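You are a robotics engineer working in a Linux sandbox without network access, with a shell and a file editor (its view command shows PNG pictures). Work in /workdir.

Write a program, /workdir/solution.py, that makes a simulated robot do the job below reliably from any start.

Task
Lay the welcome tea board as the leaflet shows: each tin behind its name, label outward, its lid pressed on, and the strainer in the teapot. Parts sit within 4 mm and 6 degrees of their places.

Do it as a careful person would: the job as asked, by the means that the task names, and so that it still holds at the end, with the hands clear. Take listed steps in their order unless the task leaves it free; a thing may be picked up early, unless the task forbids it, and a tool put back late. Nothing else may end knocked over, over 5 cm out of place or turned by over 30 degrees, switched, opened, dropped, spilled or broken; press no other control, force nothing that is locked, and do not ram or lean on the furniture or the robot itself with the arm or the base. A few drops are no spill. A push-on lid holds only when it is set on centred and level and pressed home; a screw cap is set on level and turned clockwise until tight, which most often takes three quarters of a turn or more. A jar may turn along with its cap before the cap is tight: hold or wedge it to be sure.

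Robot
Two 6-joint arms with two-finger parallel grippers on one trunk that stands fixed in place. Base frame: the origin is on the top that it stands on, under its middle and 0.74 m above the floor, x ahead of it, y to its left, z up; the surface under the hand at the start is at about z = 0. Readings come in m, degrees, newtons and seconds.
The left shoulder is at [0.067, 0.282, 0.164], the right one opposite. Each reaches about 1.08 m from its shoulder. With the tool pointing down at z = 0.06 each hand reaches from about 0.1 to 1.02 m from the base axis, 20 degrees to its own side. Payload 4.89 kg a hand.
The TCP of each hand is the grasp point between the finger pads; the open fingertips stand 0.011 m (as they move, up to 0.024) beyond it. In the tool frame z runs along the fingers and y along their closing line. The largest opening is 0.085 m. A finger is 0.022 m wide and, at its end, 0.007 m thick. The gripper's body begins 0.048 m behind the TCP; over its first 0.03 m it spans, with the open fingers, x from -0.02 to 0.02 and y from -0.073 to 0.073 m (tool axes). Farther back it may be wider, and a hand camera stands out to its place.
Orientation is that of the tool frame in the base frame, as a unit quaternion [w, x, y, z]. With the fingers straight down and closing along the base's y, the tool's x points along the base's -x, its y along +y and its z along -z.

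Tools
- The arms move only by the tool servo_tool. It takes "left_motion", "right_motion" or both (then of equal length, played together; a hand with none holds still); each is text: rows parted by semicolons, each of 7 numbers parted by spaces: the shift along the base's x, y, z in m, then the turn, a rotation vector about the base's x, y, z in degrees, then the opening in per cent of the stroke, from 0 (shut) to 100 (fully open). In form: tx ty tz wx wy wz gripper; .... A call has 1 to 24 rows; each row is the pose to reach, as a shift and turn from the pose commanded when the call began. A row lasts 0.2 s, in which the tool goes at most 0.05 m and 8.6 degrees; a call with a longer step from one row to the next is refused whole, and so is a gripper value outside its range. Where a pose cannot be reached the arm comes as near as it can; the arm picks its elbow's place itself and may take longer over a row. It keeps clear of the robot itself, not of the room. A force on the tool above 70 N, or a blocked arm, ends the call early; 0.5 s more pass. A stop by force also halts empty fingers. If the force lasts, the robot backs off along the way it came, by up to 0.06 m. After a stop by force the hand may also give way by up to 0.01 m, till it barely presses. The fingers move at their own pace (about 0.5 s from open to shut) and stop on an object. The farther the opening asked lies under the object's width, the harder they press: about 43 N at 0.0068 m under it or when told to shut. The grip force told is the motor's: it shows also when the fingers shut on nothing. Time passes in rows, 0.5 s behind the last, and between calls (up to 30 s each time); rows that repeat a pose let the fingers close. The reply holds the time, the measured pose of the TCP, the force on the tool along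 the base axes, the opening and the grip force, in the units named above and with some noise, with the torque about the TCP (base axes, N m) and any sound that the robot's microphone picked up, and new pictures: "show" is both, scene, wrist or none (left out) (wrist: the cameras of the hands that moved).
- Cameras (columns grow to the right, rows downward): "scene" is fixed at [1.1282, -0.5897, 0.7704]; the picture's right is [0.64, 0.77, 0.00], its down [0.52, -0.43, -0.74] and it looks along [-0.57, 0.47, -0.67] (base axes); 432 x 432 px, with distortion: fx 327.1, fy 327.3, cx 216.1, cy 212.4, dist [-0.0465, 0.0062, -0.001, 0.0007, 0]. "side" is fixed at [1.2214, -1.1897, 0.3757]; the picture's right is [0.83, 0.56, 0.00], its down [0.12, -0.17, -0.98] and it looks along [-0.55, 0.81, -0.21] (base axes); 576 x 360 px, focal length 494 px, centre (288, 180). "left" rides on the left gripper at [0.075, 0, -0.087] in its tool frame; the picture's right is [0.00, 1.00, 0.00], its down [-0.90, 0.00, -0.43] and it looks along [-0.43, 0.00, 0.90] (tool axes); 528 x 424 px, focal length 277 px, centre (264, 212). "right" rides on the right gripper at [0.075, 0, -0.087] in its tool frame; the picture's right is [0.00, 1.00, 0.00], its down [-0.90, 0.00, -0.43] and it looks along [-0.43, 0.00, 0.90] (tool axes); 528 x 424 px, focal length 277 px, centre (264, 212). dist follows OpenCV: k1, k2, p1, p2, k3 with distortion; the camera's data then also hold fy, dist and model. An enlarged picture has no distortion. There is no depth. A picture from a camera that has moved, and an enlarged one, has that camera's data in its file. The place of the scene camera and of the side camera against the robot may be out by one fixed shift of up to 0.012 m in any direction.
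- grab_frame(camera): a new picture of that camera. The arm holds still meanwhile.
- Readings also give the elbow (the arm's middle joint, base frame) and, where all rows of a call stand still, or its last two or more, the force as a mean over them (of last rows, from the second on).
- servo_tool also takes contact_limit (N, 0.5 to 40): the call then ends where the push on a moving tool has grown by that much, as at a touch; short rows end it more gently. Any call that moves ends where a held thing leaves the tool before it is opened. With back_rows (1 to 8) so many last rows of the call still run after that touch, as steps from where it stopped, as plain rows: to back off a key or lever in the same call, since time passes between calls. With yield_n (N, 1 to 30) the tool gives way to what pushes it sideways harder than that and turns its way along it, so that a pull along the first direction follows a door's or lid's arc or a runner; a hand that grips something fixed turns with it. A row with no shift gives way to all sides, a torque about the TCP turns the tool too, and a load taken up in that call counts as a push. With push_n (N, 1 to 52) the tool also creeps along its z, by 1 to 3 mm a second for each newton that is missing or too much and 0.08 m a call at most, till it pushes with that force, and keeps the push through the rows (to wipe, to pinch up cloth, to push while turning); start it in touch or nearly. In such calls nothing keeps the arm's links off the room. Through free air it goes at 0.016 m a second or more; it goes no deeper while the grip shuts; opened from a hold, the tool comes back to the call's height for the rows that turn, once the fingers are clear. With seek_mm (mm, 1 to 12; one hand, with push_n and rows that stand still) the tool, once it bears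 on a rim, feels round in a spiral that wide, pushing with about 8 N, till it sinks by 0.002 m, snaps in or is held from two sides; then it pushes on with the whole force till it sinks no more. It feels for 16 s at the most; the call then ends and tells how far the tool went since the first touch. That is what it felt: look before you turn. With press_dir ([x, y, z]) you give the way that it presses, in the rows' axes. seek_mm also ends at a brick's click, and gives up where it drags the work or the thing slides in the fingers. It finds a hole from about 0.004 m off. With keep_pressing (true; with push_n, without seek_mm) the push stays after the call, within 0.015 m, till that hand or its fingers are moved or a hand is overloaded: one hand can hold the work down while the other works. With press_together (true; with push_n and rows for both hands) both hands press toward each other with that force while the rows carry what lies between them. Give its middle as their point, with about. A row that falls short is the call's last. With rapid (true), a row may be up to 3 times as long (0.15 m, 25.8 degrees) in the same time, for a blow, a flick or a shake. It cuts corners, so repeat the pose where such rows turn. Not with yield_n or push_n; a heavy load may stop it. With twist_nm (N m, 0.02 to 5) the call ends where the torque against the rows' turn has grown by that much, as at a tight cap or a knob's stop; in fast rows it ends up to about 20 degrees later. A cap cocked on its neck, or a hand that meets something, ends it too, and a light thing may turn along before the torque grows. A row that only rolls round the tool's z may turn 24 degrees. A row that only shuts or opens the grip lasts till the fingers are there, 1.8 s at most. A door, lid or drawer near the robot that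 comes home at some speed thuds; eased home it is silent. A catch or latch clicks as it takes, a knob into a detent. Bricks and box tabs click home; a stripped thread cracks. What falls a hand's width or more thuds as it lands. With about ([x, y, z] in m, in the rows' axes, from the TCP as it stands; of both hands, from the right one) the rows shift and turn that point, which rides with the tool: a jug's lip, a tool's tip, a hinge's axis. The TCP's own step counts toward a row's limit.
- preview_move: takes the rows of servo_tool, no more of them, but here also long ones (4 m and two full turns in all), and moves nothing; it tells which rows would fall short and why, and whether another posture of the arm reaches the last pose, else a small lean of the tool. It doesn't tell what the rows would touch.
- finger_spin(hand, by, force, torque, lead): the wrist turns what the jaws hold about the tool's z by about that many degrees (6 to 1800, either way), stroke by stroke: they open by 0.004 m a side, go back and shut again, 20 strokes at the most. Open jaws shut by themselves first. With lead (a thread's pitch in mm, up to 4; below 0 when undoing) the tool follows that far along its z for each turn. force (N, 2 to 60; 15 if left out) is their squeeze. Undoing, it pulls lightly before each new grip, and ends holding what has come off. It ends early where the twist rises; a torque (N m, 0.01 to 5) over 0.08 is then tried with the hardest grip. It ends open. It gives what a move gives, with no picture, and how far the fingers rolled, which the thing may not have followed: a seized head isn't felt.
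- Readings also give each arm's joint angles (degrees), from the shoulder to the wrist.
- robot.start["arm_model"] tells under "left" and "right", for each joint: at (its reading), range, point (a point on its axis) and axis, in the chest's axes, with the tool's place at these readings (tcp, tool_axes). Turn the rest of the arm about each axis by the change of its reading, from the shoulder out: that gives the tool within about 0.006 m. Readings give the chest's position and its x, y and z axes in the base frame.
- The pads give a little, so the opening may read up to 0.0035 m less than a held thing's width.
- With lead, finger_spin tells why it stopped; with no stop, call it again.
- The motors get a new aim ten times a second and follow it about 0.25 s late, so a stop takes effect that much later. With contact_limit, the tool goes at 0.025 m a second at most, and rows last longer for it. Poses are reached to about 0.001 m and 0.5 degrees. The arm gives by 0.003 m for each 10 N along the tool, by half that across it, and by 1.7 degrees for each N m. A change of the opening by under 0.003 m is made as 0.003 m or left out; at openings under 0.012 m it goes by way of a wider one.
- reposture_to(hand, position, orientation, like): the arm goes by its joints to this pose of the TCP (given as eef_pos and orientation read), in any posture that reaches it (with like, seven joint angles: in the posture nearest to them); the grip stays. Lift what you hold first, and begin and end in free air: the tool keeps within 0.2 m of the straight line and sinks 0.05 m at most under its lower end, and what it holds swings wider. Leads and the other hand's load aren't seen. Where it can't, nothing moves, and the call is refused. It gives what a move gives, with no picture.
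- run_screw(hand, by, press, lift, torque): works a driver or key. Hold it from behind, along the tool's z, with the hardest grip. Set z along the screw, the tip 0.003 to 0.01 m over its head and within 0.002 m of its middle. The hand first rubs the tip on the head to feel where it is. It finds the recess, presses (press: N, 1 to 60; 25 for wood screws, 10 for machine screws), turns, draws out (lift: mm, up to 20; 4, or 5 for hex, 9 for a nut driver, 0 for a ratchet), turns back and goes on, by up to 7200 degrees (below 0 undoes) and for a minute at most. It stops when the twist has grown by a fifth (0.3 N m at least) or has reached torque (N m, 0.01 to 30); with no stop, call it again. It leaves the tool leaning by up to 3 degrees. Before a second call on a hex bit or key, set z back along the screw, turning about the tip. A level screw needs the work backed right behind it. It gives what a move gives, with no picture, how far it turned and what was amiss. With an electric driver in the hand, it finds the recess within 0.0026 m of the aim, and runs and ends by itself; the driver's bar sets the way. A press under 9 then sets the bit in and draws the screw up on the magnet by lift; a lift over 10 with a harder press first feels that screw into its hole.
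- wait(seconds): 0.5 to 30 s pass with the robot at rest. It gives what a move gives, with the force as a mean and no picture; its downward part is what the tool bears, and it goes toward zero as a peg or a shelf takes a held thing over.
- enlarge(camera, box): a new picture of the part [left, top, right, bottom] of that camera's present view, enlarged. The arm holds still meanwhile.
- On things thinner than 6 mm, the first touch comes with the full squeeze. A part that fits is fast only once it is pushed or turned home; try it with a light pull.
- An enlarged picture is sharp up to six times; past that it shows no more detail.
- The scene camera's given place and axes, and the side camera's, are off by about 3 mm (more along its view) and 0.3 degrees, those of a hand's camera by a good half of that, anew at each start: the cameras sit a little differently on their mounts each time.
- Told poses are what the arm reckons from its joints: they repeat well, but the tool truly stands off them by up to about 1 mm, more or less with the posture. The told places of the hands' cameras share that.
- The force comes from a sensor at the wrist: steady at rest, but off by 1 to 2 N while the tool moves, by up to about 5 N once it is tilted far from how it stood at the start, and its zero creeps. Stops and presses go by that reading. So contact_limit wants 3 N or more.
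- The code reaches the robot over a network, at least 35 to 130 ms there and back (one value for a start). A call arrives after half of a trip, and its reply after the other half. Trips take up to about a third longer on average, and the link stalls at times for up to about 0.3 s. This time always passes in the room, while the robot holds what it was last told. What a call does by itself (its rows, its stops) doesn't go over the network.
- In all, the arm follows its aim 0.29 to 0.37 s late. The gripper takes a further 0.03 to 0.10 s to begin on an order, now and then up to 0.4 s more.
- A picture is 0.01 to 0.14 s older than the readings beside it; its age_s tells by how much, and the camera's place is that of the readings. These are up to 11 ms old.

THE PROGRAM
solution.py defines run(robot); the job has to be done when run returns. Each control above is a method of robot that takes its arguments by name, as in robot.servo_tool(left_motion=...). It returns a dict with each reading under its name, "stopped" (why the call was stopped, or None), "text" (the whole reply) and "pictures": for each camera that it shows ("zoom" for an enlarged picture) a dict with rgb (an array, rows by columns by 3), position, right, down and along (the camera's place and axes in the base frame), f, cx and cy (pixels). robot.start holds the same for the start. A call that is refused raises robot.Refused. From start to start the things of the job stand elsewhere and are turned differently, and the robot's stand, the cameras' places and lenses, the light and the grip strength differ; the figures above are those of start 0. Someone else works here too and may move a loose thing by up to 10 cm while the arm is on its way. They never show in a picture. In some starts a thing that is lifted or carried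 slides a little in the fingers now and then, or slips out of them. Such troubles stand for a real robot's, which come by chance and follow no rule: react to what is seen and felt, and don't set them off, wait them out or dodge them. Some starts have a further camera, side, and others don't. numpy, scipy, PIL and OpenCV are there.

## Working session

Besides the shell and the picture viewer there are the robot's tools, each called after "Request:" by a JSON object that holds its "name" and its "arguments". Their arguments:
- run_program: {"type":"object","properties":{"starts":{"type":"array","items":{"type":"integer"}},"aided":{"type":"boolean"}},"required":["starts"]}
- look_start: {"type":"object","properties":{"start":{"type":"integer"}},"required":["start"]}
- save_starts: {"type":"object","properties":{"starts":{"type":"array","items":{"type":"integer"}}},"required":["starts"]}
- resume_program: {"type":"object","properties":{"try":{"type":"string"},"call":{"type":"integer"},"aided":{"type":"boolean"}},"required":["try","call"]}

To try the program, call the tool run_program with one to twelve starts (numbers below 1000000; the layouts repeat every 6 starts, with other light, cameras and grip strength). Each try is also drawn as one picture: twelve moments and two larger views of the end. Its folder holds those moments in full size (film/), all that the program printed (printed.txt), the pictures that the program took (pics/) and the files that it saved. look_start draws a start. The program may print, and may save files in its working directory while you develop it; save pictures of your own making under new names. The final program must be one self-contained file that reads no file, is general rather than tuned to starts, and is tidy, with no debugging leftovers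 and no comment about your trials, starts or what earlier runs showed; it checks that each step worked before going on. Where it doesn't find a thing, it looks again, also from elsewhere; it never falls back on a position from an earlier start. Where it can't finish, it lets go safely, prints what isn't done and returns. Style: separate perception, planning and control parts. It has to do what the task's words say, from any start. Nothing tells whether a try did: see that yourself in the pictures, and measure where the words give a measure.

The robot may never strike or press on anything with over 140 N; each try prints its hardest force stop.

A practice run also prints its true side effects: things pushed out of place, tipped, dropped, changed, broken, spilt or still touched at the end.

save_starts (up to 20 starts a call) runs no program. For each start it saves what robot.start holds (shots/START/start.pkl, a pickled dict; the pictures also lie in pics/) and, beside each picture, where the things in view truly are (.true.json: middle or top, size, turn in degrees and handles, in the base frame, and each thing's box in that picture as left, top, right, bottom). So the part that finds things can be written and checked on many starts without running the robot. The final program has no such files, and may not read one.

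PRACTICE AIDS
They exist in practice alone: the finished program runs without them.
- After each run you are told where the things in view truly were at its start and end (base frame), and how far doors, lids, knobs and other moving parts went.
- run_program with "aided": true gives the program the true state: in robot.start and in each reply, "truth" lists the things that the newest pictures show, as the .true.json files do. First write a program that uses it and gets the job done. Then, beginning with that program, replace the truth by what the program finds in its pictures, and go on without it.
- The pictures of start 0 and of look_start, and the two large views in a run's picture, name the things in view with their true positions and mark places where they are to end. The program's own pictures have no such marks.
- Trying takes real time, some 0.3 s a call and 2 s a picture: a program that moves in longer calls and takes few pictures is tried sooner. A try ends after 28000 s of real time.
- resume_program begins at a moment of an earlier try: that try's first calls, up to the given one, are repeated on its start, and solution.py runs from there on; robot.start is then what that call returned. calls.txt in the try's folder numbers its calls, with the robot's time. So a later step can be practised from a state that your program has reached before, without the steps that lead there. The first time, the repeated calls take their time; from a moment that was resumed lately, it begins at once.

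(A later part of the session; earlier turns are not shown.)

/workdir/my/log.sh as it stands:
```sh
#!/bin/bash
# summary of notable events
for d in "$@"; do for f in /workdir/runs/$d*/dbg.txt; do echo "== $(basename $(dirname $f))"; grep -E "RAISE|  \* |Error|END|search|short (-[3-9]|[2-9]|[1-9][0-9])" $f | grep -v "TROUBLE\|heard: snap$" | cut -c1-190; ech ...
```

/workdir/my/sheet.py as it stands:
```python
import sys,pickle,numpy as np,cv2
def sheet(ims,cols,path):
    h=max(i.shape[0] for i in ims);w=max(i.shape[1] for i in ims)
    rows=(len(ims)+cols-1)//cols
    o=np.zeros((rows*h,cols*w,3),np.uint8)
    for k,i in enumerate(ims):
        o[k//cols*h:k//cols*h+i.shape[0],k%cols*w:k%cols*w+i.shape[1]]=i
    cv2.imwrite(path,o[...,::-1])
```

```bash
cd /workdir/my; cat src/d_planning.py src/e_control.py
```

```text
# ======================================================================================
# Planning: poses and paths that keep the hand and the arm's links clear
# ======================================================================================

class Trouble(Exception):
    """A step did not work."""


def arm_spheres(side, tool):
    """Spheres (x, y, z, radius) along the arm's links with the elbow up; None beyond its reach."""
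    mirror = np.array([1.0, -SIDES[side], 1.0])
    along = tool.R[:, 2] * mirror
    base, wrist = np.array([60.0, -420.0, 164.0]), tool.p * mirror - 242 * along
    dx, dy, _ = wrist - base
    if math.hypot(dx, dy) < 180:
        return None
    swing = math.atan2(dy, dx) - math.asin(134 / math.hypot(dx, dy))
    ahead, inward, up = turn(z=math.degrees(swing)).T
    knuckle = wrist - 100 * unit(np.cross(along, inward))
    out, rise = (knuckle - base) @ ahead, (knuckle - base) @ up
    span = math.hypot(out, rise)
    if not 170 < span < 800:
        return None
    lean = math.atan2(out, rise) - math.acos((425 ** 2 + span ** 2 - 392 ** 2) / (850 * span))
    elbow = base + 425 * (ahead * math.sin(lean) + up * math.cos(lean))
    links = [(base + 38 * inward, base + 158 * inward, 60), (base + 138 * inward, elbow + 138 * inward, 52),
             (elbow + 27 * inward, elbow + 147 * inward, 55), (elbow + 7 * inward, knuckle - 127 * inward, 40),
             (knuckle - 147 * inward, knuckle, 40), (knuckle, wrist, 42), (wrist, wrist + 100 * along, 42)]
    spheres = []
    for a, b, radius in links:
        centres = np.linspace(a, b, math.ceil(math.dist(a, b) / 25) + 1) * mirror
        spheres.append(np.c_[centres, np.full(len(centres), radius)])
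    return np.vstack(spheres)


def arm_room(side, tool, blocks):
    spheres = arm_spheres(side, tool)
    if spheres is None:
        return -100.0
    return float((distance_to(blocks, spheres[:, :3]) - spheres[:, 3]).min())


@functools.lru_cache(maxsize=None)
def hand_points(gap):
    return np.vstack([block.skin(10) for block in finger_blocks(gap)]
                     + [block.skin(22) for block in HAND_BODY])


def hand_room(tool, points, blocks):
    near = [block for block in blocks if block.distance(tool.p) < 220]
    return float(min(distance_to(near, tool(points)).min(), 100))


def shortfall(room, wanted):
    """A cost that grows as the room falls below what is wanted, and steeply on contact."""
    return 20 * max(0.0, 1 - room / wanted) ** 2 + 20 * max(0.0, 1 - room)


def between(a, b, share):
    """A pose on the way from a to b. The wrist cannot spin freely, so yaw never wraps."""
    lean_a, lean_b = turn(z=-a.yaw) @ a.R, turn(z=-b.yaw) @ b.R
    lean = turn(*(share * turn_vector(lean_b @ lean_a.T))) @ lean_a
    return Pose(a.p + share * (b.p - a.p), turn(z=a.yaw + share * (b.yaw - a.yaw)) @ lean)


def poses_along(waypoints, step, angle):
    """Poses from the first waypoint (left out) to the last, at most a step and an angle apart."""
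    poses = []
    for a, b in zip(waypoints, waypoints[1:]):
        distance, rotation = a.offset_to(b)
        count = math.ceil(max(distance / step, (abs(b.yaw - a.yaw) + 0.01) / angle,
                              math.hypot(rotation, 0.3 * (b.yaw - a.yaw)) / angle))
        poses += [between(a, b, (i + 1) / count) for i in range(count)]
    return poses


def passing_height(start, end, points, blocks, margin):
    """The lowest height of the TCP at which the hand and its load pass over everything."""
    path = [start] + poses_along([start, end], 25, 12)
    swept = np.vstack([pose.at_height(0)(points) for pose in path])
    height = TRAY_RIM + margin - swept[:, 2].min()
    for block in blocks:
        if block.pose.tilt < 1:
            flat = np.c_[swept[:, :2], np.full(len(swept), block.pose.p[2])]
            over = block.distance(flat) < 12
            if over.any():
                height = max(height, block.pose.p[2] + block.half[2] + margin - swept[over, 2].min())
    leaning = [block for block in blocks if block.pose.tilt >= 1]
    while distance_to(leaning, swept + (0, 0, height)).min() < 6 and height < 400:
        height += 15
    return height


def take_nearest(part, parts):
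    """Of the like parts that still wait, let this step take the one nearest to its place."""
    waiting = [other for other in parts if other.kind is part.kind and other.seat and not other.laid]
    nearest = min(waiting, key=lambda other: math.dist(other.pose.p, part.goal.p), default=part)
    (part.seat, part.carrier), (nearest.seat, nearest.carrier) = (
        (nearest.seat, nearest.carrier), (part.seat, part.carrier))


def grasp_pose(kind, pose, yaw, pitch):
    """The tool's pose with the pads centred on a standing part."""
    tips = kind.tips + 7 * abs(math.sin(math.radians(pitch)))
    contact = min(kind.shape.height - tips, 30) / 2
    R = attitude(yaw, pitch)
    behind_tips = contact / math.cos(math.radians(pitch))
    return Pose(pose((0, 0, tips + contact)) - R[:, 2] * (fingertip(kind.width) - behind_tips), R)


def plan_transfer(side, part, blocks, fixed):
    """The hand's pose to take a part, and the part's yaw on its support.

    blocks are what the hand must avoid, and fixed what the arm's links must avoid.
    """
    kind, pose, goal = part.kind, part.pose, part.goal
    points = hand_points(kind.opening)

    def cost(at, yaw, pitch):
        tool = grasp_pose(kind, at, yaw, pitch)
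        return (shortfall(hand_room(tool, points, blocks), 2 * kind.slack) + shortfall(arm_room(side, tool, fixed), 25)
                + (abs(yaw) / 110) ** 4 + 500 * (abs(yaw) > 140))

    best = (math.inf, None, None)
    for pitch in (0, 6, -6, 12, -12, 18, -18, 24, -24):
        lean = 0.4 * abs(pitch) + 0.1 * (pitch < 0)
        if lean >= best[0]:
            break
        if kind.holds:
            pairs = [(wrap(pose.yaw + hold), wrap(goal.yaw + hold)) for hold in kind.holds]
        else:
            pairs = list(itertools.product(goal.yaw + np.arange(-120, 121, 15), repeat=2))
        take = {yaw: cost(pose, yaw, pitch) for yaw in {pair[0] for pair in pairs}}
        give = {yaw: cost(goal, yaw, pitch) for yaw in {pair[1] for pair in pairs}}
        for a, b in pairs:
            total = lean + take[a] + give[b] + abs(a - b) / 150
            if total < best[0]:
                best = (total, grasp_pose(kind, pose, a, pitch), wrap(pose.yaw + b - a - goal.yaw))
    if best[0] > 120:
        raise Trouble(f'no room to move the {kind.name}')
    return best[1:]


def viewing_pose(side, eye, target, yaw, fixed):
    """The tool's pose that shows target above the fingers, from eye or as near to it as fits."""
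    def from_place(place):
        ahead = turn(z=yaw)[:, 0] @ (place - target)
        R = attitude(yaw, 9 + math.degrees(math.atan2(ahead, place[2] - target[2])))
        return Pose(place - R @ CAMERA_IN_TOOL.p, R)

    roomy = np.array([420, SIDES[side] * 200, eye[2]])
    shares = np.linspace(0, 1, 11)
    poses = [from_place(eye + share * (roomy - eye)) for share in shares]
    costs = [shortfall(arm_room(side, pose, fixed), 18) for pose in poses] + 12 * shares
    return poses[np.argmin(costs)]


def resting_pose(side, fixed):
    """A pose high on the arm's own side, as far out as its links have room."""
    poses = [Pose((x, SIDES[side] * y, 330), attitude(0))
             for x in (450, 500, 550) for y in range(160, 341, 30)]
    return min(poses, key=lambda pose: shortfall(arm_room(side, pose, fixed), 25) - abs(pose.p[1]) / 40)


def plan_leaflet_push(side, start, leaflet, distance, blocks):
    """Waypoints for shut fingers to push the leaflet by its edge on this side toward the other."""
    outward = SIDES[side] * leaflet.R[:, 1]
    edge = (leaflet @ CARD)((0, SIDES[side] * CARD_HALF_WIDTH, 0.47 * CARD_HEIGHT))
    points = hand_points(0.0)
    behind_tips = points[points[:, 2] < -15]

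    def card(shift):
        return Thing(LEAFLET, leaflet.shifted(-shift * outward)).blocks()

    def plan(lean, inward, yaw):
        R = leaflet.R @ turn(x=SIDES[side] * inward) @ turn(y=lean) @ attitude(yaw)
        thickness = 14 if yaw == 0 else 11
        touching = Pose(edge - R[:, 2] * (fingertip(0) - 16) + thickness * outward, R)
        beside, pushed = touching.shifted(18 * outward), touching.shifted(-distance * outward)
        free = pushed.shifted(15 * outward)
        way_in = [start, beside.shifted(-110 * R[:, 2]), beside]
        way_out = [free, free.shifted(-110 * R[:, 2])]
        stages = [(pose, card(0)) for pose in poses_along(way_in, 60, 20)]
        stages += [(between(touching, pushed, share), card(share * distance)) for share in (0, 0.5, 1)]
        stages += [(pose, card(distance)) for pose in way_out]
        room = min(min(arm_room(side, pose, there + blocks), hand_room(pose, behind_tips, there + blocks))
                   for pose, there in stages)
        return min(room, 15) - 0.1 * inward - 0.01 * abs(yaw), way_in[1:], pushed, way_out

    merit, *path = max((plan(*choice) for choice in itertools.product(
        (25, 35, 45, 55), (0, 10, 20, 30), (-90, 0, 90))), key=lambda result: result[0])
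    if merit < -5:
        raise Trouble('no room to push the leaflet')
    return path


# ======================================================================================
# Control: one arm's moves, grip and camera
# ======================================================================================

class Slipped(Trouble):
    """The part has left the fingers."""


class Link:
    """The robot and its latest readings, shared by both arms."""

    def __init__(self, robot):
        self.robot, self.readings, self.sounds = robot, dict(robot.start), []

    def call(self, control, **arguments):
        try:
            reply = getattr(self.robot, control)(**arguments)
        except self.robot.Refused as refusal:
            raise Trouble(f'{control} was refused: {refusal}') from refusal
        self.readings.update(reply)
        self.sounds.append(str(reply.get('heard', '')))
        return reply


class Arm:
    """Moves in straight lines, feels for contact and takes pictures."""
    ROWS_PER_CALL = 20

    def __init__(self, link, side):
        self.link, self.side = link, side
        self.opening = FULL_GAP
        self.mount = Pose()
        self.load = None
        self.hold = None

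    def _reading(self, name):
        return np.array(self.link.readings[f'{self.side}_{name}'], float)

    @property
    def pose(self):
        rotation = Rotation.from_quat(np.roll(self._reading('orientation'), -1))
        return Pose(self._reading('eef_pos') * 1000, rotation.as_matrix())

    @property
    def gap(self):
        return float(self._reading('finger_gap')) * 1000

    @property
    def force(self):
        return self._reading('ft_force')

    def outline(self):
        """Points on the hand and on what it holds, in the tool frame."""
        if self.load is None:
            return hand_points(round(self.opening))
        return np.vstack([hand_points(round(self.gap))]
                         + [self.hold(block.skin(12)) for block in self.load.shape.bulk])

    def _play(self, poses, **options):
        """Run through the poses, one row each; gives why the robot stopped early, if it did."""
        for first in range(0, len(poses), self.ROWS_PER_CALL):
            start = self.pose
            rows = [(*(pose.p - start.p) / 1000, *turn_vector(pose.R @ start.R.T),
                     100 * self.opening / FULL_GAP) for pose in poses[first:first + self.ROWS_PER_CALL]]
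            text = '; '.join(' '.join(f'{value:.5f}' for value in row) for row in rows)
            stopped = self.link.call('servo_tool', **{f'{self.side}_motion': text}, **options)['stopped']
            if self.load and self.gap < 0.5 * self.load.kind.width:
                raise Slipped(f'the {self.load.kind.name} slipped out of the fingers')
            if stopped:
                return stopped
        return None

    def move(self, *waypoints, step=30):
        """Go through free air, pausing at each waypoint so that no corner is cut."""
        poses = []
        for a, b in zip((self.pose,) + waypoints, waypoints):
            if max(a.offset_to(b)) > 0.3 or b is waypoints[-1]:
                poses += poses_along([a, b], step, 7) + [b]
        stopped = self._play(poses)
        if not stopped and self.pose.offset_to(waypoints[-1])[0] > 4:
            stopped = self._play(poses_along([self.pose, waypoints[-1]], step, 7) + poses[-1:])
        distance, angle = self.pose.offset_to(waypoints[-1])
        if stopped or distance > 15 or angle > 5:
            raise Trouble(f'the {self.side} arm did not arrive: {stopped or "no way there"}')

    def settle(self, pose):
        """Take out what is left of the error to a pose."""
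        for _ in range(2):
            distance, angle = self.pose.offset_to(pose)
            if distance > 0.5 or angle > 0.4:
                self.move(pose)

    def feel(self, target, limit, gentle=0.0):
        """Go to target, the last gentle mm slowly; True if something pushed back on the way."""
        start = self.pose
        distance = start.offset_to(target)[0]
        slow_from = between(start, target, max(0.0, 1 - gentle / (distance + 1e-9)))
        poses = poses_along([start, slow_from], 40, 4) if distance > gentle else []
        poses += poses_along([slow_from, target], max(1.6, gentle / 14), 4) if gentle else []
        return bool(self._play(poses + [target], contact_limit=limit))

    def press(self, force):
        """Push along the fingers for a moment, and come back."""
        start = self.pose
        self._play([start] * 8, push_n=force)
        self.move(start.raised(12))

    def set_opening(self, opening):
        self.opening = min(opening, FULL_GAP)
        self._play([self.pose] * 3)

    def grip(self):
        self.set_opening(0)

    def let_go(self, opening):
        self.load = None
        self.set_opening(opening)

    def look(self, points=None):
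        """A view from the hand's camera, enlarged to just hold the points if some are given."""
        if points is not None:
            q = (self.pose @ CAMERA_IN_TOOL).local(points)
            pixels = CAMERA_SIZE / 2 + CAMERA_FOCAL * q[:, :2] / np.maximum(q[:, 2:], 20)
            low, high = (np.clip(corner, 0, CAMERA_SIZE) for corner in (pixels.min(0), pixels.max(0)))
            half = np.clip(((high - low) / CAMERA_SIZE).max(), 0.25, 1) * CAMERA_SIZE / 2
            middle = np.clip((low + high) / 2, half, CAMERA_SIZE - half)
        if points is None or half[0] > 0.47 * CAMERA_SIZE[0]:
            picture = self.link.call('grab_frame', camera=self.side)['pictures'][self.side]
        else:
            frame = [int(round(value)) for value in (*(middle - half), *(middle + half))]
            picture = self.link.call('enlarge', camera=self.side, box=frame)['pictures']['zoom']
        return View(picture, self.pose, self.gap, self.mount)
```

```bash
cd /workdir/my; cat src/f_job.py dbg.py
```

```text
# ======================================================================================
# The job
# ======================================================================================

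def square_around(centre, half_x, half_y, heights=(0,)):
    return centre + np.array([(i * half_x, j * half_y, z)
                              for i in (-1, 1) for j in (-1, 1) for z in heights])


class Job:
    ATTEMPTS = 4
    CLEAR_HEIGHT = 190
    UNSEEN = [box((330, 750), (-600, 500), (0, 150))]

    def __init__(self, robot):
        link = Link(robot)
        self.arms = {side: Arm(link, side) for side in SIDES}
        self.scene = Scene()
        self.leaflet_home = None
        self.busy = None

    # ---- Moving about

    def use(self, side):
        """The arm on one side, with the other one out of its way."""
        if self.busy != side:
            self.park(next(arm for arm in self.arms.values() if arm.side != side))
        self.busy = side
        return self.arms[side]

    def park(self, arm, more=()):
        self.travel(arm, resting_pose(arm.side, self.scene.fixed() + list(more)))

    def travel(self, arm, target):
        """Go up, across and down, feeling the way down among the things."""
        start = arm.pose
        margin = max(22, arm.load.kind.overlap) if arm.load else 18
        height = passing_height(start, target, arm.outline(), self.scene.blocks(arm.load), margin)
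        if arm.load is None and start.offset_to(target.at_height(start.p[2]))[0] > 20:
            height = max(height, self.CLEAR_HEIGHT)
        arm.move(start.at_height(max(start.p[2], height)),
                 target.at_height(max(target.p[2], height)))
        if target.p[2] < height and arm.feel(target, 6):
            raise Trouble(f'the {arm.side} hand met something on its way down')

    def look_at(self, arm, target, offset, yaw=0, points=None):
        self.travel(arm, viewing_pose(arm.side, target + offset, target, yaw, self.scene.fixed()))
        return arm.look(points)

    # ---- The leaflet, which the upper arms would meet unless it stands between them

    def find_leaflet(self, arm):
        R = attitude(0, 40)
        for eye in ((400, 80, 520), (470, 130, 520), (440, 30, 460)):
            arm.move(Pose(np.array(eye) * (1, SIDES[arm.side], 1) - R @ CAMERA_IN_TOOL.p, R))
            if self.scene.find_fixture(self.scene.leaflet, [arm.look()], Pose((280, 0, 0)),
                                       (90, 200, 0, 0, 0, 20), 0.5):
                return
        raise Trouble('the leaflet is not to be seen')

    def push_leaflet(self, y, blocks):
        leaflet = self.scene.leaflet
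        for _ in range(3):
            shift = (y - leaflet.pose.p[1]) / leaflet.pose.R[1, 1]
            if abs(shift) < 10:
                return
            arm, other = (self.arms[side] for side in sorted(SIDES, key=lambda s: SIDES[s] * shift))
            self.park(other, Thing(LEAFLET, leaflet.pose @ Pose((0, shift, 0))).blocks())
            self.busy = arm.side
            start = Pose((470, SIDES[arm.side] * 140, 350), attitude(0, 20))
            way_in, pushed, way_out = plan_leaflet_push(arm.side, start, leaflet.pose, abs(shift),
                                                        WALLS + blocks)
            self.travel(arm, start)
            arm.opening = 0.0
            arm.move(way_in[0])
            if not arm.feel(way_in[1], 6):
                arm.feel(pushed, 15)
            arm.move(*(pose.shifted(arm.pose.p - pushed.p) for pose in way_out), start)
            arm.opening = FULL_GAP
            self.find_leaflet(arm)
        raise Trouble('the leaflet does not slide')

    # ---- Finding things

    def find_board(self, arm):
        for x, y, height in ((460, -60, 480), (520, -140, 420), (520, 60, 420)):
            centre = np.array([x, y, BOARD_TOP])
            view = self.look_at(arm, centre, (0, 0, height), points=square_around(centre, 200, 290))
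            if self.scene.find_fixture(self.scene.board, [view], Pose((470, -50, 0)),
                                       (130, 200, 0, 0, 0, 30), 0.4):
                return view
        raise Trouble('the board is not to be seen')

    def calibrate(self, arm):
        """Learn how the hand's camera sits on its mount, from three views of the board."""
        for _ in range(3):
            views = [self.find_board(arm)]
            centre = self.scene.board.pose((0, 0, BOARD_TOP))
            views += [self.look_at(arm, centre, (0, 0, 290), yaw) for yaw in (90, -90)]
            match, correction = Matcher(BOARD, views).calibrate(self.scene.board.pose)
            supports = [Matcher(BOARD, [view]).locate(match.pose, [0] * 6).support for view in views]
            if min(supports) > 0.35:
                self.scene.board.put(match.pose)
                arm.mount = arm.mount @ correction
                return views
        raise Trouble(f'the {arm.side} camera does not agree with itself')

    def survey(self, arm, centre, reach):
        points = square_around(centre, reach, reach, (0, 60))
        inward = -SIDES[arm.side]
        views = [self.look_at(arm, centre - (40, 0, 0), offset, points=points)
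                 for offset in ((70, 40 * inward, 520), (190, 80 * inward, 430))]
        return views, centre, reach

    def read_label(self, tin, views):
        arm = self.arms[self.side_for(tin)]
        for offset in [None] + [tin.pose.R @ turn(z=yaw) @ (170, 0, 300) for yaw in range(0, 360, 90)]:
            if offset is not None:
                views = [self.look_at(self.use(arm.side), tin.pose.p, offset, points=tin.corners(30))]
            pose = facing_label(views, tin.shape, tin.pose, self.scene.blocks(tin))
            if pose:
                return tin.seen_at(pose)
        raise Trouble(f'the label of the {tin.kind.name} is not to be seen')

    def get_to_know_the_table(self):
        scene = self.scene
        self.find_leaflet(self.arms['right'])
        self.leaflet_home = scene.leaflet.pose
        self.push_leaflet(-3, self.UNSEEN)
        surveys = []
        for side in ('left', 'right'):
            arm = self.use(side)
            board_views = self.calibrate(arm)
            centre = np.array([490, scene.board.pose.p[1] + SIDES[side] * 370, 0])
            surveys.append(self.survey(arm, centre, 220))
            scene.find_fixture(scene.trays[side], surveys[-1][0], Pose(centre),
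                               (100, 100, 0, 0, 0, 30), 0.3)
        scene.parts = leaflet_steps(scene.board, plate_paints(board_views, scene.board.pose))
        self.recognise(surveys)

    def recognise(self, surveys):
        """Find the missing things in the surveys, and which way the tins face."""
        scene = self.scene
        missing = scene.missing()
        scene.find_standing(surveys)
        found = [thing for thing in missing if thing.seat]
        if scene.holder in found:
            spoons = [thing for thing in missing if thing.shape is SPOON]
            for spoon, slot in zip(spoons, HOLDER_SLOTS):
                spoon.put(scene.holder.pose @ slot, scene.holder)
        for part in found:
            if part.shape in TINS.values():
                self.read_label(part, [view for views, _, _ in surveys for view in views])

    def search(self, part):
        """Look for a part around where it was last, and then all over the table."""
        middle = self.scene.board.pose.p
        areas = [(np.array([490, middle[1] + offset, 0]), 220) for offset in (370, -370, 0)]
        if part.last_seen is not None:
            areas.sort(key=lambda area: math.dist(area[0], part.last_seen))
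            areas.insert(0, (part.last_seen * (1, 1, 0), 150))
        for centre, reach in areas:
            survey = self.survey(self.use('left' if centre[1] > middle[1] else 'right'), centre, reach)
            self.scene.recheck(survey[0])
            self.recognise([survey])
            if part.seat:
                return
        raise Trouble(f'the {part.kind.name} is not to be found')

    def side_for(self, part):
        return 'left' if part.pose.p[1] + part.goal.p[1] / 2 > -60 else 'right'

    # ---- Laying one part

    @staticmethod
    def hover(part, grasp):
        return grasp.raised(part.kind.overlap + 25)

    def pick_up(self, arm, part):
        scene, kind = self.scene, part.kind
        anchor = part.carrier if part.shape is SPOON else part
        arm.opening = kind.opening
        for _ in range(3):
            grasp, yaw = plan_transfer(arm.side, part, scene.blocks(part, part.support), scene.fixed())
            self.travel(arm, self.hover(part, grasp))
            believed = part.pose
            if not scene.confirm(anchor, [arm.look(anchor.corners(22))], (12, 12, 0, 0, 0, 8), 0.35):
                scene.lose(anchor)
                raise Trouble(f'the {kind.name} is not where it was')
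            if believed.offset_to(part.pose)[0] < 5:
                break
        grasp = part.pose @ believed.inverse() @ grasp
        part.place = Pose.upright(*part.place.p, 0 if kind.holds else yaw)
        arm.settle(self.hover(part, grasp))
        if arm.feel(grasp, 6):
            raise Trouble(f'the fingers met something at the {kind.name}')
        arm.grip()
        if not -4.5 < arm.gap - kind.width < 2.5:
            raise Trouble(f'the fingers closed to {arm.gap:.0f} mm on the {kind.name}')
        if part.shape is not SPOON:
            if not scene.confirm(part, [arm.look(part.corners(12))], (5, 5, 0, 0, 0, 3), 0.25):
                raise Trouble(f'the {kind.name} is not between the fingers')
        arm.load, arm.hold = part, arm.pose.inverse() @ part.pose
        arm.feel(arm.pose.raised(35 if part.shape is SPOON else 15), 20)

    def measure_hold(self, arm):
        part = arm.load
        part.put(arm.pose @ arm.hold)
        corners = part.corners(8)
        view = arm.look(np.vstack([corners, corners - (0, 0, part.kind.overlap)]))
        match = locate_held(part.kind, view, arm.hold)
        if match.support < 0.25:
            raise Trouble(f'the {part.kind.name} is not to be seen in the hand')
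        arm.hold = view.tool.inverse() @ match.pose
        part.put(match.pose)

    def confirm_board(self, view):
        return self.scene.confirm(self.scene.board, [view], (5, 5, 0, 0, 0, 1.5), 0.35)

    def set_down(self, arm, part):
        scene = self.scene

        def tool_at(height):
            return (part.goal @ arm.hold.inverse()).raised(height)

        for aside in ((0, 0), (0, 0), (1.5, 0), (-1.5, 0), (0, 1.5), (0, -1.5)):
            self.travel(arm, tool_at(part.entry + max(30, part.kind.overlap)))
            part.put(arm.pose @ arm.hold)
            view = arm.look()
            if not self.confirm_board(view):
                self.find_board(arm)
                continue
            if part.support is not scene.board:
                if not scene.confirm(part.support, [view], (4, 4, 0, 0, 0, 3)):
                    scene.lose(part.support)
                    raise Trouble(f'the {part.support.kind.name} is not where it was')
            self.measure_hold(arm)
            offset = turn(z=arm.pose.yaw) @ (*aside, 0)
            arm.feel(tool_at(part.entry + 6).shifted(offset), 6)
            arm.settle(tool_at(part.entry + 6).shifted(offset))
            depth = 3 if part.snaps else -8
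            arm.feel(tool_at(depth).shifted(offset), 7, gentle=part.entry + 6 - depth)
            short = arm.pose.p[2] - tool_at(max(depth, 0)).p[2]
            note(part.kind.name, 'short', round(short, 1), arm.force)
            if short < (1.5 if part.snaps else 3):
                part.put(part.goal, part.support)
                arm.let_go(part.kind.opening)
                arm.move(self.hover(part, arm.pose))
                return
        raise Trouble(f'the {part.kind.name} does not go into its place')

    def inspect(self, arm, part):
        view = arm.look()
        if not self.confirm_board(view):
            self.find_board(arm)
        goal = part.goal
        if not self.scene.confirm(part, [arm.look(part.corners(20))], (5, 5, 4, 0, 0, 6)):
            self.scene.lose(part)
            raise Trouble(f'the {part.kind.name} did not stay in its place')
        distance, angle = part.pose.offset_to(goal)
        if distance > 4 or angle > 5:
            raise Trouble(f'the {part.kind.name} is {distance:.0f} mm and {angle:.0f} degrees off')

    def press_home(self, arm, lid):
        """Press on the lid's middle with shut fingers until it is heard to snap."""
        top = lid.pose((0, 0, lid.shape.height))
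        touching = Pose(top + (0, 0, fingertip(0)), attitude(arm.pose.yaw))
        arm.opening = 0.0
        arm.move(touching.raised(12))
        for force in (30, 42):
            arm.feel(touching.raised(-3), 3, gentle=15)
            arm.press(force)
            if any('snap' in sound for sound in arm.link.sounds):
                break
        arm.opening = lid.kind.opening
        arm.move(touching.raised(25))
        if not any('snap' in sound for sound in arm.link.sounds):
            raise Trouble('the tin lid was not heard to snap on')

    def lay(self, part):
        if part.seat is None:
            self.search(part)
        take_nearest(part, self.scene.parts)
        arm = self.use(self.side_for(part))
        origin = part.pose
        arm.link.sounds.clear()
        try:
            self.pick_up(arm, part)
            self.set_down(arm, part)
        except Slipped:
            part.put(arm.pose @ arm.hold)
            self.scene.lose(part)
            arm.let_go(part.kind.opening)
            raise
        except Trouble:
            if arm.load:
                self.travel(arm, (origin @ arm.hold.inverse()).raised(40))
                arm.feel(arm.pose.raised(-45), 6, gentle=20)
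                part.put(origin)
            arm.let_go(part.kind.opening)
            raise
        self.inspect(arm, part)
        if part.snaps:
            self.press_home(arm, part)
        part.laid = True

    def finish(self):
        self.push_leaflet(self.leaflet_home.p[1], self.scene.blocks(self.scene.leaflet))
        for arm in self.arms.values():
            self.park(arm)


def run(robot):
    job = Job(robot)
    job.get_to_know_the_table()
    tries = collections.Counter()
    while True:
        part = next((part for part in job.scene.parts if not part.laid and tries[part] < 3
                     and (part.support.laid or part.support is job.scene.board)), None)
        if part is None:
            break
        tries[part] += 1
        try:
            job.lay(part)
        except Trouble as trouble:
            print(trouble)
    job.finish()
    print('not done:', [part.kind.name for part in job.scene.parts if not part.laid])


# ---------------------------------------------------------------- development only
import pickle as _pk, time as _tm, traceback as _tb
_D={'calls':0,'views':[],'fits':[],'truth':[]};_log=open('dbg.txt','w')
def _say(*a): print(_D['calls'],*a,file=_log,flush=True)
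note=lambda *a:_say('NOTE',*a)
def _f(p): return f"({p.p[0]:.1f},{p.p[1]:.1f},{p.p[2]:.1f}|{p.yaw:.1f},t{p.tilt:.1f})"
def _pp(p): return None if p is None else (p.p,p.R)
def _name(sh):
    for k,v in list(globals().items())+[('TIN_'+k,v) for k,v in TINS.items()]:
        if v is sh and k.split('_')[0].isupper(): return k
_call=Link.call
def _c(self,control,**a):
    _D['calls']+=1
    try: r=_call(self,control,**a)
    except Exception as e: _say('REFUSED',e);raise
    if r.get('truth'): _D['truth'].append((_D['calls'],r['truth']))
    odd=[l for l in r.get('text','').split('\n') if any(w in l for w in('leant','sound','heard','click','thud','short','blocked'))]
    if odd or (r.get('stopped') and 'changed by as mu' not in r['stopped']): _say('  *',(r.get('stopped') or '')[:150],'|',' / '.join(odd)[:230])
    if control=='servo_tool' and len(a)>1:
        h='left' if 'left_motion' in a else 'right'
        _say('   feel',{k:v for k,v in a.items() if 'motion' not in k},'STOP' if r.get('stopped') else '','z %.1f'%(r[h+'_eef_pos'][2]*1e3),'F',np.round(r[h+'_ft_force'],1),'gap %.1f'%(r[h+'_finger_gap']*1e3))
    return r
Link.call=_c
_vi=View.__init__
def _v(self,picture,tool,gap,mount):
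    _vi(self,picture,tool,gap,mount);self.id=_D['calls'];_D['views'].append(dict(id=self.id,tool=_pp(tool),gap=gap,mount=_pp(mount)))
View.__init__=_v
_loc=Matcher.locate
def _l(self,guess,spans,frame=None):
    m=_loc(self,guess,spans,frame);n=_name(self.shape);fr=frame or Pose(guess.p)
    _D['fits'].append(dict(shape=n,views=[v.id for v in self.views],guess=_pp(guess),spans=spans,frame=_pp(frame),blocks=[(_pp(b.pose),b.half,b.corner) for b in self.blocks],pose=_pp(m.pose),support=m.support,paint=m.paint))
    d=np.r_[fr.local(m.pose(guess.local(fr.p))),turn_vector(fr.R.T@m.pose.R@guess.R.T@fr.R)]
    if m.support>.4 or not _D.get('quiet'): _say('  fit',n,_f(m.pose),'d',' '.join(f'{x:.1f}' for x in d),f's{m.support:.2f} p{m.paint:.2f}')
    return m
Matcher.locate=_l
def _trace(name):
    f=getattr(Job,name)
    def g(self,*a,**k):
        _say(name,*[x.kind.name if hasattr(x,'kind') else x.side if isinstance(x,Arm) else '' for x in a])
        try: return f(self,*a,**k)
        except Trouble as e: _say('TROUBLE in',name,e);raise
    setattr(Job,name,g)
for _n in ('push_leaflet','survey','pick_up','set_down','inspect','lay','recover','search','press_home','finish','stand_up','find_board'):
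    if hasattr(Job,_n): _trace(_n)
_fs=Scene.find_standing
def _q(self,*a):
    _D['quiet']=1
    try: return _fs(self,*a)
    finally: _D['quiet']=0
Scene.find_standing=_q
_ti=Trouble.__init__
def _t(self,*a): _ti(self,*a);_say('RAISE',*a)
Trouble.__init__=_t
_run=run
def run(robot):
    t=_tm.process_time()
    try: _run(robot)
    except BaseException: _say(_tb.format_exc());raise
    finally: _say('END cpu %.0f'%(_tm.process_time()-t));_pk.dump(_D,open('dbg.pkl','wb'))
```

```bash
cd /workdir/my; ./log.sh 016; ls ../runs/016_start19
```

```text
== 016_start19
110 NOTE breakfast tin short 9.2 [-0.1  0.1 -0.4]
404   *  | the right upper arm leant on something, up to 9 N
409 END cpu 32
snaps 3
== 016_start20
54 RAISE the bottle is not where it was
55 search bottle
143 NOTE jasmine tin short 10.2 [-0.1  0.8 -0.6]
420 END cpu 34
snaps 3
== 016_start21
53 RAISE the bottle is not where it was
54 search bottle
390 END cpu 33
snaps 3
== 016_start22
269 RAISE the cup is not where it was
270 search cup
368 NOTE spoon short -3.0 [-0.1  1.2  1.1]
402 END cpu 34
snaps 3
== 016_start23
397 END cpu 33
snaps 3
calls.txt
dbg.pkl
dbg.txt
film
film.png
pics
printed.txt
solution.py
```

View /workdir/runs/016_start19/film.png

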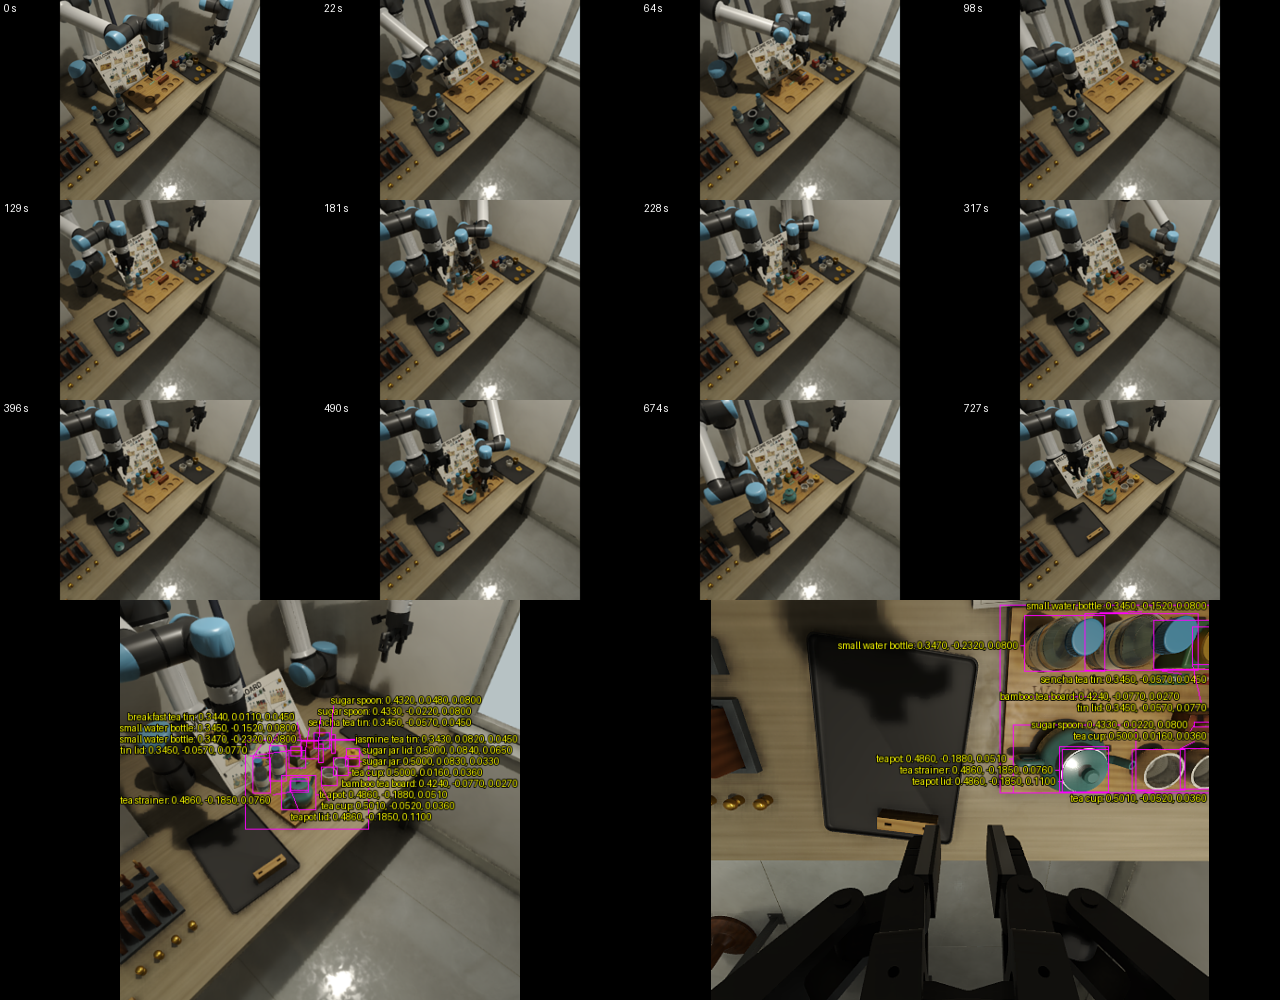

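```bash
cd /workdir/runs/016_start19; head -20 dbg.txt; echo ...; tail -30 dbg.txt; cat printed.txt; tail -22 calls.txt | cut -c1-260; ls film; grep -n "NOTE" dbg.txt
```

```text
2   fit LEAFLET (277.3,-123.1,0.0|0.2,t0.0) d 0.5 -1.0 0.0 -0.0 0.0 -0.7 s0.70 p1.00
2   fit LEAFLET (274.6,-11.0,0.0|0.2,t0.0) d -2.3 0.1 0.0 0.0 -0.0 0.2 s0.37 p1.00
2   fit LEAFLET (195.9,-174.0,-0.0|-0.1,t0.0) d -0.5 0.1 -0.0 0.0 -0.0 -0.1 s0.39 p1.00
2   fit LEAFLET (196.4,-36.6,-0.0|0.8,t0.0) d -0.0 0.5 -0.0 -0.0 -0.0 -0.2 s0.31 p1.00
2 push_leaflet  
6    feel {'contact_limit': 6}  z 130.3 F [ 1.  -1.6 -0.1] gap 0.0
7    feel {'contact_limit': 15}  z 130.3 F [ 1.5 -3.3  0.4] gap 0.0
10   fit LEAFLET (274.3,0.0,0.0|1.7,t0.0) d 0.7 0.0 0.0 0.0 -0.0 -0.1 s0.72 p1.00
10   fit LEAFLET (269.2,113.7,0.0|2.1,t0.0) d -1.2 -1.2 0.0 -0.0 -0.0 -0.6 s0.44 p1.00
10   fit LEAFLET (196.3,52.1,0.0|1.9,t0.0) d -0.1 0.3 0.0 0.0 0.0 0.1 s0.38 p1.00
10   fit LEAFLET (277.2,-106.9,0.0|2.1,t0.0) d 0.5 0.4 0.0 0.0 -0.0 0.2 s0.34 p1.00
11 find_board left
13   fit BOARD (424.7,-75.0,0.0|0.6,t0.0) d 0.6 -1.7 0.0 0.0 0.0 -0.5 s0.59 p1.00
13   fit BOARD (423.9,-4.6,-0.0|0.7,t0.0) d -0.2 2.1 -0.0 0.0 -0.0 0.7 s0.26 p0.90
13   fit BOARD (425.7,-144.6,0.0|0.7,t0.0) d -1.0 -1.3 0.0 0.0 0.0 -0.4 s0.25 p0.83
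13   fit BOARD (336.0,-159.2,-0.0|0.8,t0.0) d -1.4 -2.5 -0.0 0.0 -0.0 -0.6 s0.10 p0.84
18   fit BOARD (424.2,-76.8,0.0|0.6,t0.0) d -0.0 -0.0 -0.0 -0.0 0.0 0.0 s0.60 p1.00
18   fit BOARD (424.2,-76.8,0.0|0.6,t0.0) d 0.0 0.0 0.0 0.0 -0.0 0.0 s0.58 p1.00
18   fit BOARD (424.2,-76.8,0.0|0.6,t0.0) d 0.0 -0.0 0.0 -0.0 -0.0 -0.0 s0.57 p1.00
18 survey left  
...
377 inspect right spoon
378   fit BOARD (423.5,-78.2,0.0|0.7,t0.0) d 0.1 -0.1 -0.0 -0.0 0.0 -0.0 s0.62 p0.78
379   fit SPOON (435.7,46.3,24.0|2.5,t0.0) d 1.7 -0.7 0.0 0.0 -0.0 1.9 s0.57 p1.00
379 lay spoon
379 pick_up right spoon
382    feel {'contact_limit': 6}  z 169.2 F [0.  0.7 0.6] gap 22.8
383   fit SPOON_HOLDER (607.2,-432.8,6.0|-8.0,t0.0) d -1.1 1.0 -0.0 0.0 -0.0 0.1 s0.64 p0.60
386    feel {'contact_limit': 6}  z 94.7 F [0.1 0.2 0.4] gap 22.8
388    feel {'contact_limit': 20}  z 129.1 F [-0.4  0.7 -0.3] gap 4.3
388 set_down right spoon
391    feel {'contact_limit': 6}  z 191.3 F [-0.2 -0.2 -0.1] gap 4.3
392   fit BOARD (423.2,-78.1,0.0|0.7,t0.0) d -0.2 0.1 -0.0 -0.0 0.0 0.0 s0.58 p1.00
393   fit SPOON (433.3,-23.7,104.4|0.3,t1.6) d -0.0 -0.4 -0.0 1.6 0.0 -0.0 s0.40 p1.00
393   fit SPOON (433.2,-23.7,102.9|0.3,t1.6) d -0.0 -0.0 -0.0 0.1 0.0 0.0 s0.47 p1.00
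394    feel {'contact_limit': 6}  z 148.5 F [-0.1  0.3  0.4] gap 4.3
395    feel {'contact_limit': 7} STOP z 110.6 F [-0.1  0.4  1.4] gap 4.3
395 NOTE spoon short -1.8 [-0.1  0.4  1.4]
397 inspect right spoon
398   fit BOARD (423.5,-78.3,0.0|0.7,t0.0) d 0.3 -0.2 -0.0 -0.0 -0.0 -0.1 s0.55 p1.00
399   fit SPOON (433.0,-23.5,24.0|3.3,t0.0) d -1.9 -0.3 -0.0 0.0 -0.0 2.6 s0.51 p1.00
399 finish
399 push_leaflet  
403    feel {'contact_limit': 6}  z 131.3 F [-0.1  0.6 -1. ] gap 0.0
404   *  | the right upper arm leant on something, up to 9 N
404    feel {'contact_limit': 15}  z 129.9 F [-0.8  1.3 -0.4] gap 0.0
407   fit LEAFLET (284.8,-117.8,0.0|3.9,t0.0) d 1.2 0.7 0.0 -0.0 -0.0 0.3 s0.73 p1.00
407   fit LEAFLET (287.1,-148.2,0.0|4.1,t0.0) d 0.2 -0.0 0.0 0.0 -0.0 0.4 s0.40 p1.00
407   fit LEAFLET (207.3,-119.2,-0.0|3.5,t0.0) d 0.1 -0.6 -0.0 0.0 -0.0 -0.2 s0.44 p1.00
407   fit LEAFLET (277.0,-5.7,0.0|3.6,t0.0) d 0.3 1.7 0.0 -0.0 -0.0 -0.0 s0.37 p1.00
409 END cpu 32
not done: []
388 674.5 s servo_tool
389 679.2 s servo_tool
390 680.5 s servo_tool
391 684.2 s servo_tool
392 684.4 s grab_frame
393 684.6 s enlarge
394 687.3 s servo_tool
395 691.1 s servo_tool
396 692.6 s servo_tool
397 694.2 s servo_tool
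398 694.3 s grab_frame
399 694.5 s enlarge
400 698.7 s servo_tool
401 702.1 s servo_tool
402 704.8 s servo_tool
403 710.2 s servo_tool
404 716.7 s servo_tool
405 720.7 s servo_tool
406 722.4 s servo_tool
407 722.5 s grab_frame
408 725.8 s servo_tool
409 727.0 s servo_tool
00_0s.png
01_22s.png
02_64s.png
03_98s.png
04_129s.png
05_181s.png
06_228s.png
07_317s.png
08_396s.png
09_490s.png
10_674s.png
11_727s.png
69:49 NOTE bottle short -0.1 [ 0.4  0.  -1.7]
86:67 NOTE bottle short 0.3 [ 0.5  0.1 -1.3]
104:88 NOTE sencha tin short -0.2 [ 0.1 -0.8  1.2]
122:110 NOTE breakfast tin short 9.2 [-0.1  0.1 -0.4]
129:118 NOTE breakfast tin short -0.3 [-0.6  0.2  0.6]
147:138 NOTE jasmine tin short -0.3 [ 0.1 -0.3  0.5]
165:159 NOTE tin lid short 0.6 [ 0.  -0.5  0.7]
187:185 NOTE tin lid short 0.2 [-0.4 -0.3  0.7]
209:210 NOTE tin lid short -0.0 [-1.  -0.9  0.6]
230:237 NOTE teapot short 0.2 [ 0.7  0.1 -1.7]
248:257 NOTE strainer short -0.2 [0.3 0.1 1.3]
266:277 NOTE cup short -0.1 [-0.7 -0.8  1.6]
283:296 NOTE cup short 0.0 [-0.1 -0.5  1.6]
300:315 NOTE sugar jar short 0.4 [-0.4 -0.9  1.4]
318:334 NOTE jar lid short -0.2 [-0.2 -1.1  1.5]
337:354 NOTE teapot lid short 0.5 [0.5 0.9 0.7]
354:375 NOTE spoon short -0.1 [-0.5  0.3  0.9]
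371:395 NOTE spoon short -1.8 [-0.1  0.4  1.4]
```

```bash
cd /workdir/my; cat mock.py | head -60; cat kin.py | head -60; cat lib.py
```

```text
"""plan check on the true layouts"""
from lib import *
import kin
LF=[(294,-79,4.4),(279,-121,0.4),(295,-112,3.7),(285,31,8.4),(278,31,-2.2),(294,-92,4.5)]
NAMES={'small water bottle':'bottle','sencha tea tin':'sencha tin','breakfast tea tin':'breakfast tin','jasmine tea tin':'jasmine tin','tea cup':'cup','tea strainer':'strainer','sugar jar lid':'jar lid','sugar spoon':'spoon'}
def scene(s,ly=-3):
    S=Scene();T=kin.things(s);x,y,a=LF[s];S.leaflet.put(Pose.upright(x,y,0,a)@Pose((0,ly-y,0)))
    def P(t): return Pose.upright(t['centre'][0]*1e3,t['centre'][1]*1e3,t['foot_top_z'][0]*1e3,t['yaw']-90)
    by=collections.defaultdict(list)
    for t in T: by[NAMES.get(t['name'],t['name'])].append(P(t))
    S.board.put(by['bamboo tea board'][0]);S.parts=leaflet_steps(S.board,('green','red','blue'))
    l=by['tin lid'][0];l=Pose.upright(*l.p,by['sencha tin'][0].yaw);by['tin lid']=[l@Pose((0,74*i,0)) for i in range(3)]
    S.trays['left'].put((l@Pose((-117,74,0))).at_height(0));S.trays['right'].put((by['teapot'][0]@Pose((-21,-1,0))).at_height(0))
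    S.holder.put(Pose.upright(*((by['spoon'][0].p+by['spoon'][1].p)/2-(0,0,2)),by['spoon'][0].yaw))
    for p in S.parts: p.put(by[p.kind.name].pop(0))
    return S
if __name__=='__main__':
  for s in range(6):
    S=scene(s);print('--',s)
    for p in S.parts:
        take_nearest(p,S.parts);side=Job.side_for(None,p);t=time.time();B=S.blocks(p,p.support) if p.support is not S.board else S.blocks(p)
        g,yaw=plan_transfer(side,p,B,S.fixed());hold=g.inverse()@p.pose;p.place=Pose.upright(*p.place.p,0 if p.kind.holds else yaw);e=p.goal@hold.inverse()
        pts=hand_points(p.kind.opening);h=passing_height(g,e,np.vstack([pts]+[hold(b.skin(12)) for b in p.shape.bulk]),S.blocks(p))
        path=[g,g.at_height(max(h,190))]+poses_along([g.at_height(h),e.at_height(h)],30,10)+[e.at_height(max(h,190)),e]
        ar=[arm_room(side,q,S.fixed()) for q in path]
        pitch=math.degrees(math.asin((turn(z=-g.yaw)@g.R)[0,2]))
        if min(ar)<18 or pitch or min(hand_room(g,pts,B),hand_room(e,pts,B))<4: print(f'{p.kind.name:14}{side:6} yaw {g.yaw:5.0f}>{e.yaw:5.0f} pitch {-pitch:3.0f} hand {hand_room(g,pts,B):3.0f} {hand_room(e,pts,B):3.0f} arm {ar[0]:3.0f} {ar[-1]:3.0f} min {min(ar):3.0f} h {h:.0f} {time.time()-t:.1f}s')
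        p.put(p.goal,p.support);p.laid=True
    for sd in SIDES:
        q=resting_pose(sd,S.fixed());x,y,a=LF[s];home=Thing(LEAFLET,Pose.upright(x,y,0,a)).blocks();w=resting_pose(sd,S.fixed()+home);print('  rest',sd,q.p,round(arm_room(sd,q,S.fixed())),w.p,round(arm_room(sd,w,S.fixed()+home)))
import numpy as np,json
from scipy.spatial.transform import Rotation as Rot
def ik(h,tcp,z):
    s=1 if h=='right' else -1
    m=np.array([1,s,1.]);tcp=np.array(tcp)*m;z=np.array(z)*m
    B=np.array([0.06,-0.42,0.164]);W=tcp-0.242*z;d=W-B
    phi=np.arctan2(d[1],d[0])-np.arcsin(0.134/np.hypot(d[0],d[1]))
    e=np.array([np.cos(phi),np.sin(phi),0]);l=np.array([-np.sin(phi),np.cos(phi),0]);k=np.array([0,0,1.])
    a5=np.cross(z,l);a5/=np.linalg.norm(a5);P=W-0.1*a5-B
    rho,hh=P@e,P[2];D=np.hypot(rho,hh)
    th=np.arctan2(rho,hh)-np.arccos((0.425**2+D*D-0.392**2)/(2*0.425*D))
    up=e*np.sin(th)+k*np.cos(th)
    S=B+0.138*l;E=S+0.425*up
    w1=B+rho*e+hh*k+0.007*l
    return dict(phi=np.degrees(phi),th=np.degrees(th),S=S*m,E=E*m,E2=(E-0.131*l)*m,w1=w1*m,w2=(W-0.1*a5)*m,W=W*m,l=l*m)
def leafpts(x,y,a):
    a=np.radians(a); u=np.array([-np.sin(a),np.cos(a),0]); n=np.array([np.cos(a),np.sin(a),0])
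    up=-n*0.5+np.array([0,0,0.866])
    U,V=np.meshgrid(np.linspace(-.211,.211,85),np.linspace(0,.302,61))
    return np.array([x,y,0.002])+U.reshape(-1,1)*u+V.reshape(-1,1)*up
def segd(P,a,b):
    t=np.clip((P-a)@(b-a)/((b-a)@(b-a)),0,1);return np.linalg.norm(P-a-t[:,None]*(b-a),axis=1).min()
LEAF=[(0.300,-0.076,5.4),(0.2713,-0.129,0.3),(0.288,-0.119,3.8),(0.29,0.017,9.9),(0.2765,0.031,-2.2),(0.29,-0.096,5.2)]
def things(s):
    T={}
    for c in ['scene','left','right','side']:
        for t in json.load(open(f'/workdir/shots/{s}/pics/000_{c}.true.json'))['things']: T[(t['name'],tuple(t['centre']))]=t
    return [T[k] for k in sorted(T)]
if __name__=='__main__':
    P=leafpts(*LEAF[0])
    R=Rot.from_quat([0,0.839,0.001,-0.544]).as_matrix()
    k=ik('right',[0.5067,-0.0796,0.2639],R[:,2]);print(k['phi'],k['th'],'blocked',segd(P,k['S'],k['E']))
    k=ik('right',[0.6383,-0.4067,0.436],[0,0,-1]);print(k['phi'],k['th'],'free',segd(P,k['S'],k['E']))
    k=ik('right',[0.53,-0.44,0.309],[-.43,0,-.9]);print(k['phi'],k['th'],'free',segd(P,k['S'],k['E']))
    for s in range(6):
        P=leafpts(*LEAF[s]);print('--',s)
        for t in things(s):
            h='left' if t['centre'][1]>0 else 'right'
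            k=ik(h,t['centre'][:2]+[t['foot_top_z'][1]],[0,0,-1]);d=segd(P,k['S'],k['E'])
            if d<0.075: print(h,t['name'],t['centre'],round(k['phi']),round(k['th']),round(d,3))
import glob,json,pickle,sys,time
sys.path.insert(0,'/workdir/my')
from sheet import sheet
for f in sorted(glob.glob('/workdir/my/src/[a-f]_*.py')): exec(compile(open(f).read(),f,'exec'))
np.set_printoptions(precision=2,suppress=True,linewidth=170)
def old_view(e,mount=None):
    return View(e['pic'],Pose(e['pose'][0]*1e3,e['pose'][1]),e['gap']*1e3,mount or Pose())
def paint_view(v,items=(),k=1,gamma=.6):
    im=(255*(np.clip(v.tone,0,255)/255)**gamma).astype('u1');im[(v.unmasked==0)&(cv2.dilate(v.unmasked,np.ones((3,3)))>0)]=(255,0,255)
    im=cv2.resize(im,None,fx=k,fy=k,interpolation=cv2.INTER_CUBIC)
    for it in items:
        sh,pose=it[:2];P,_=Matcher(sh,[v],it[2] if len(it)>2 else ()).outlines(pose)[0]
        for u,w in v.project(pose(P)): cv2.circle(im,(int(((u+.5)*k-.5)*16),int(((w+.5)*k-.5)*16)),12,(0,255,255),-1,cv2.LINE_AA,4)
    return im
def fmt(p): return f"({p.p[0]:.1f},{p.p[1]:.1f},{p.p[2]:.1f}|{p.yaw:.1f},t{p.tilt:.1f})"
import os
def P_(t): return None if t is None else Pose(*t)
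def shape_named(n): return TINS[n[4:]] if n[4:] in TINS else globals()[n]
class Run:
    def __init__(s,d):
        s.d=d if os.path.isdir(d) else sorted(glob.glob(f'/workdir/runs/{d}*'))[-1];s.D=pickle.load(open(s.d+'/dbg.pkl','rb'));s.V={v['id']:v for v in s.D['views']};s.ids=list(s.V)
    def pic(s,i):
        f=sorted([f for f in glob.glob(f'{s.d}/pics/*.png') if '/000_' not in f],key=lambda f:int(os.path.basename(f).split('_')[0]))[s.ids.index(i)];p=json.load(open(f[:-3]+'json'));p['rgb']=cv2.imread(f)[...,::-1].copy();return p
    def view(s,i,mount=None):
        v=s.V[i];w=View(s.pic(i),P_(v['tool']),v['gap'],mount or P_(v['mount']));w.id=i;return w
    def matcher(s,f): return Matcher(shape_named(f['shape']),[s.view(i) for i in f['views']],[Block(P_(b[0]),b[1],b[2]) for b in f['blocks']])
    def show(s,ids,cols=4,out='/workdir/my/z.png',k=1,fits=True):
        ims=[]
        for i in ids:
            im=paint_view(s.view(i),[(shape_named(f['shape']),P_(f['pose']),[Block(P_(b[0]),b[1],b[2]) for b in f['blocks']]) for f in s.D['fits'] if i in f['views'] and fits],k)
            cv2.putText(im,f'{os.path.basename(s.d)} {i}',(4,16),0,.5,(255,255,0),1);ims.append(im)
        if out: sheet(ims,cols,out)
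        return ims
```

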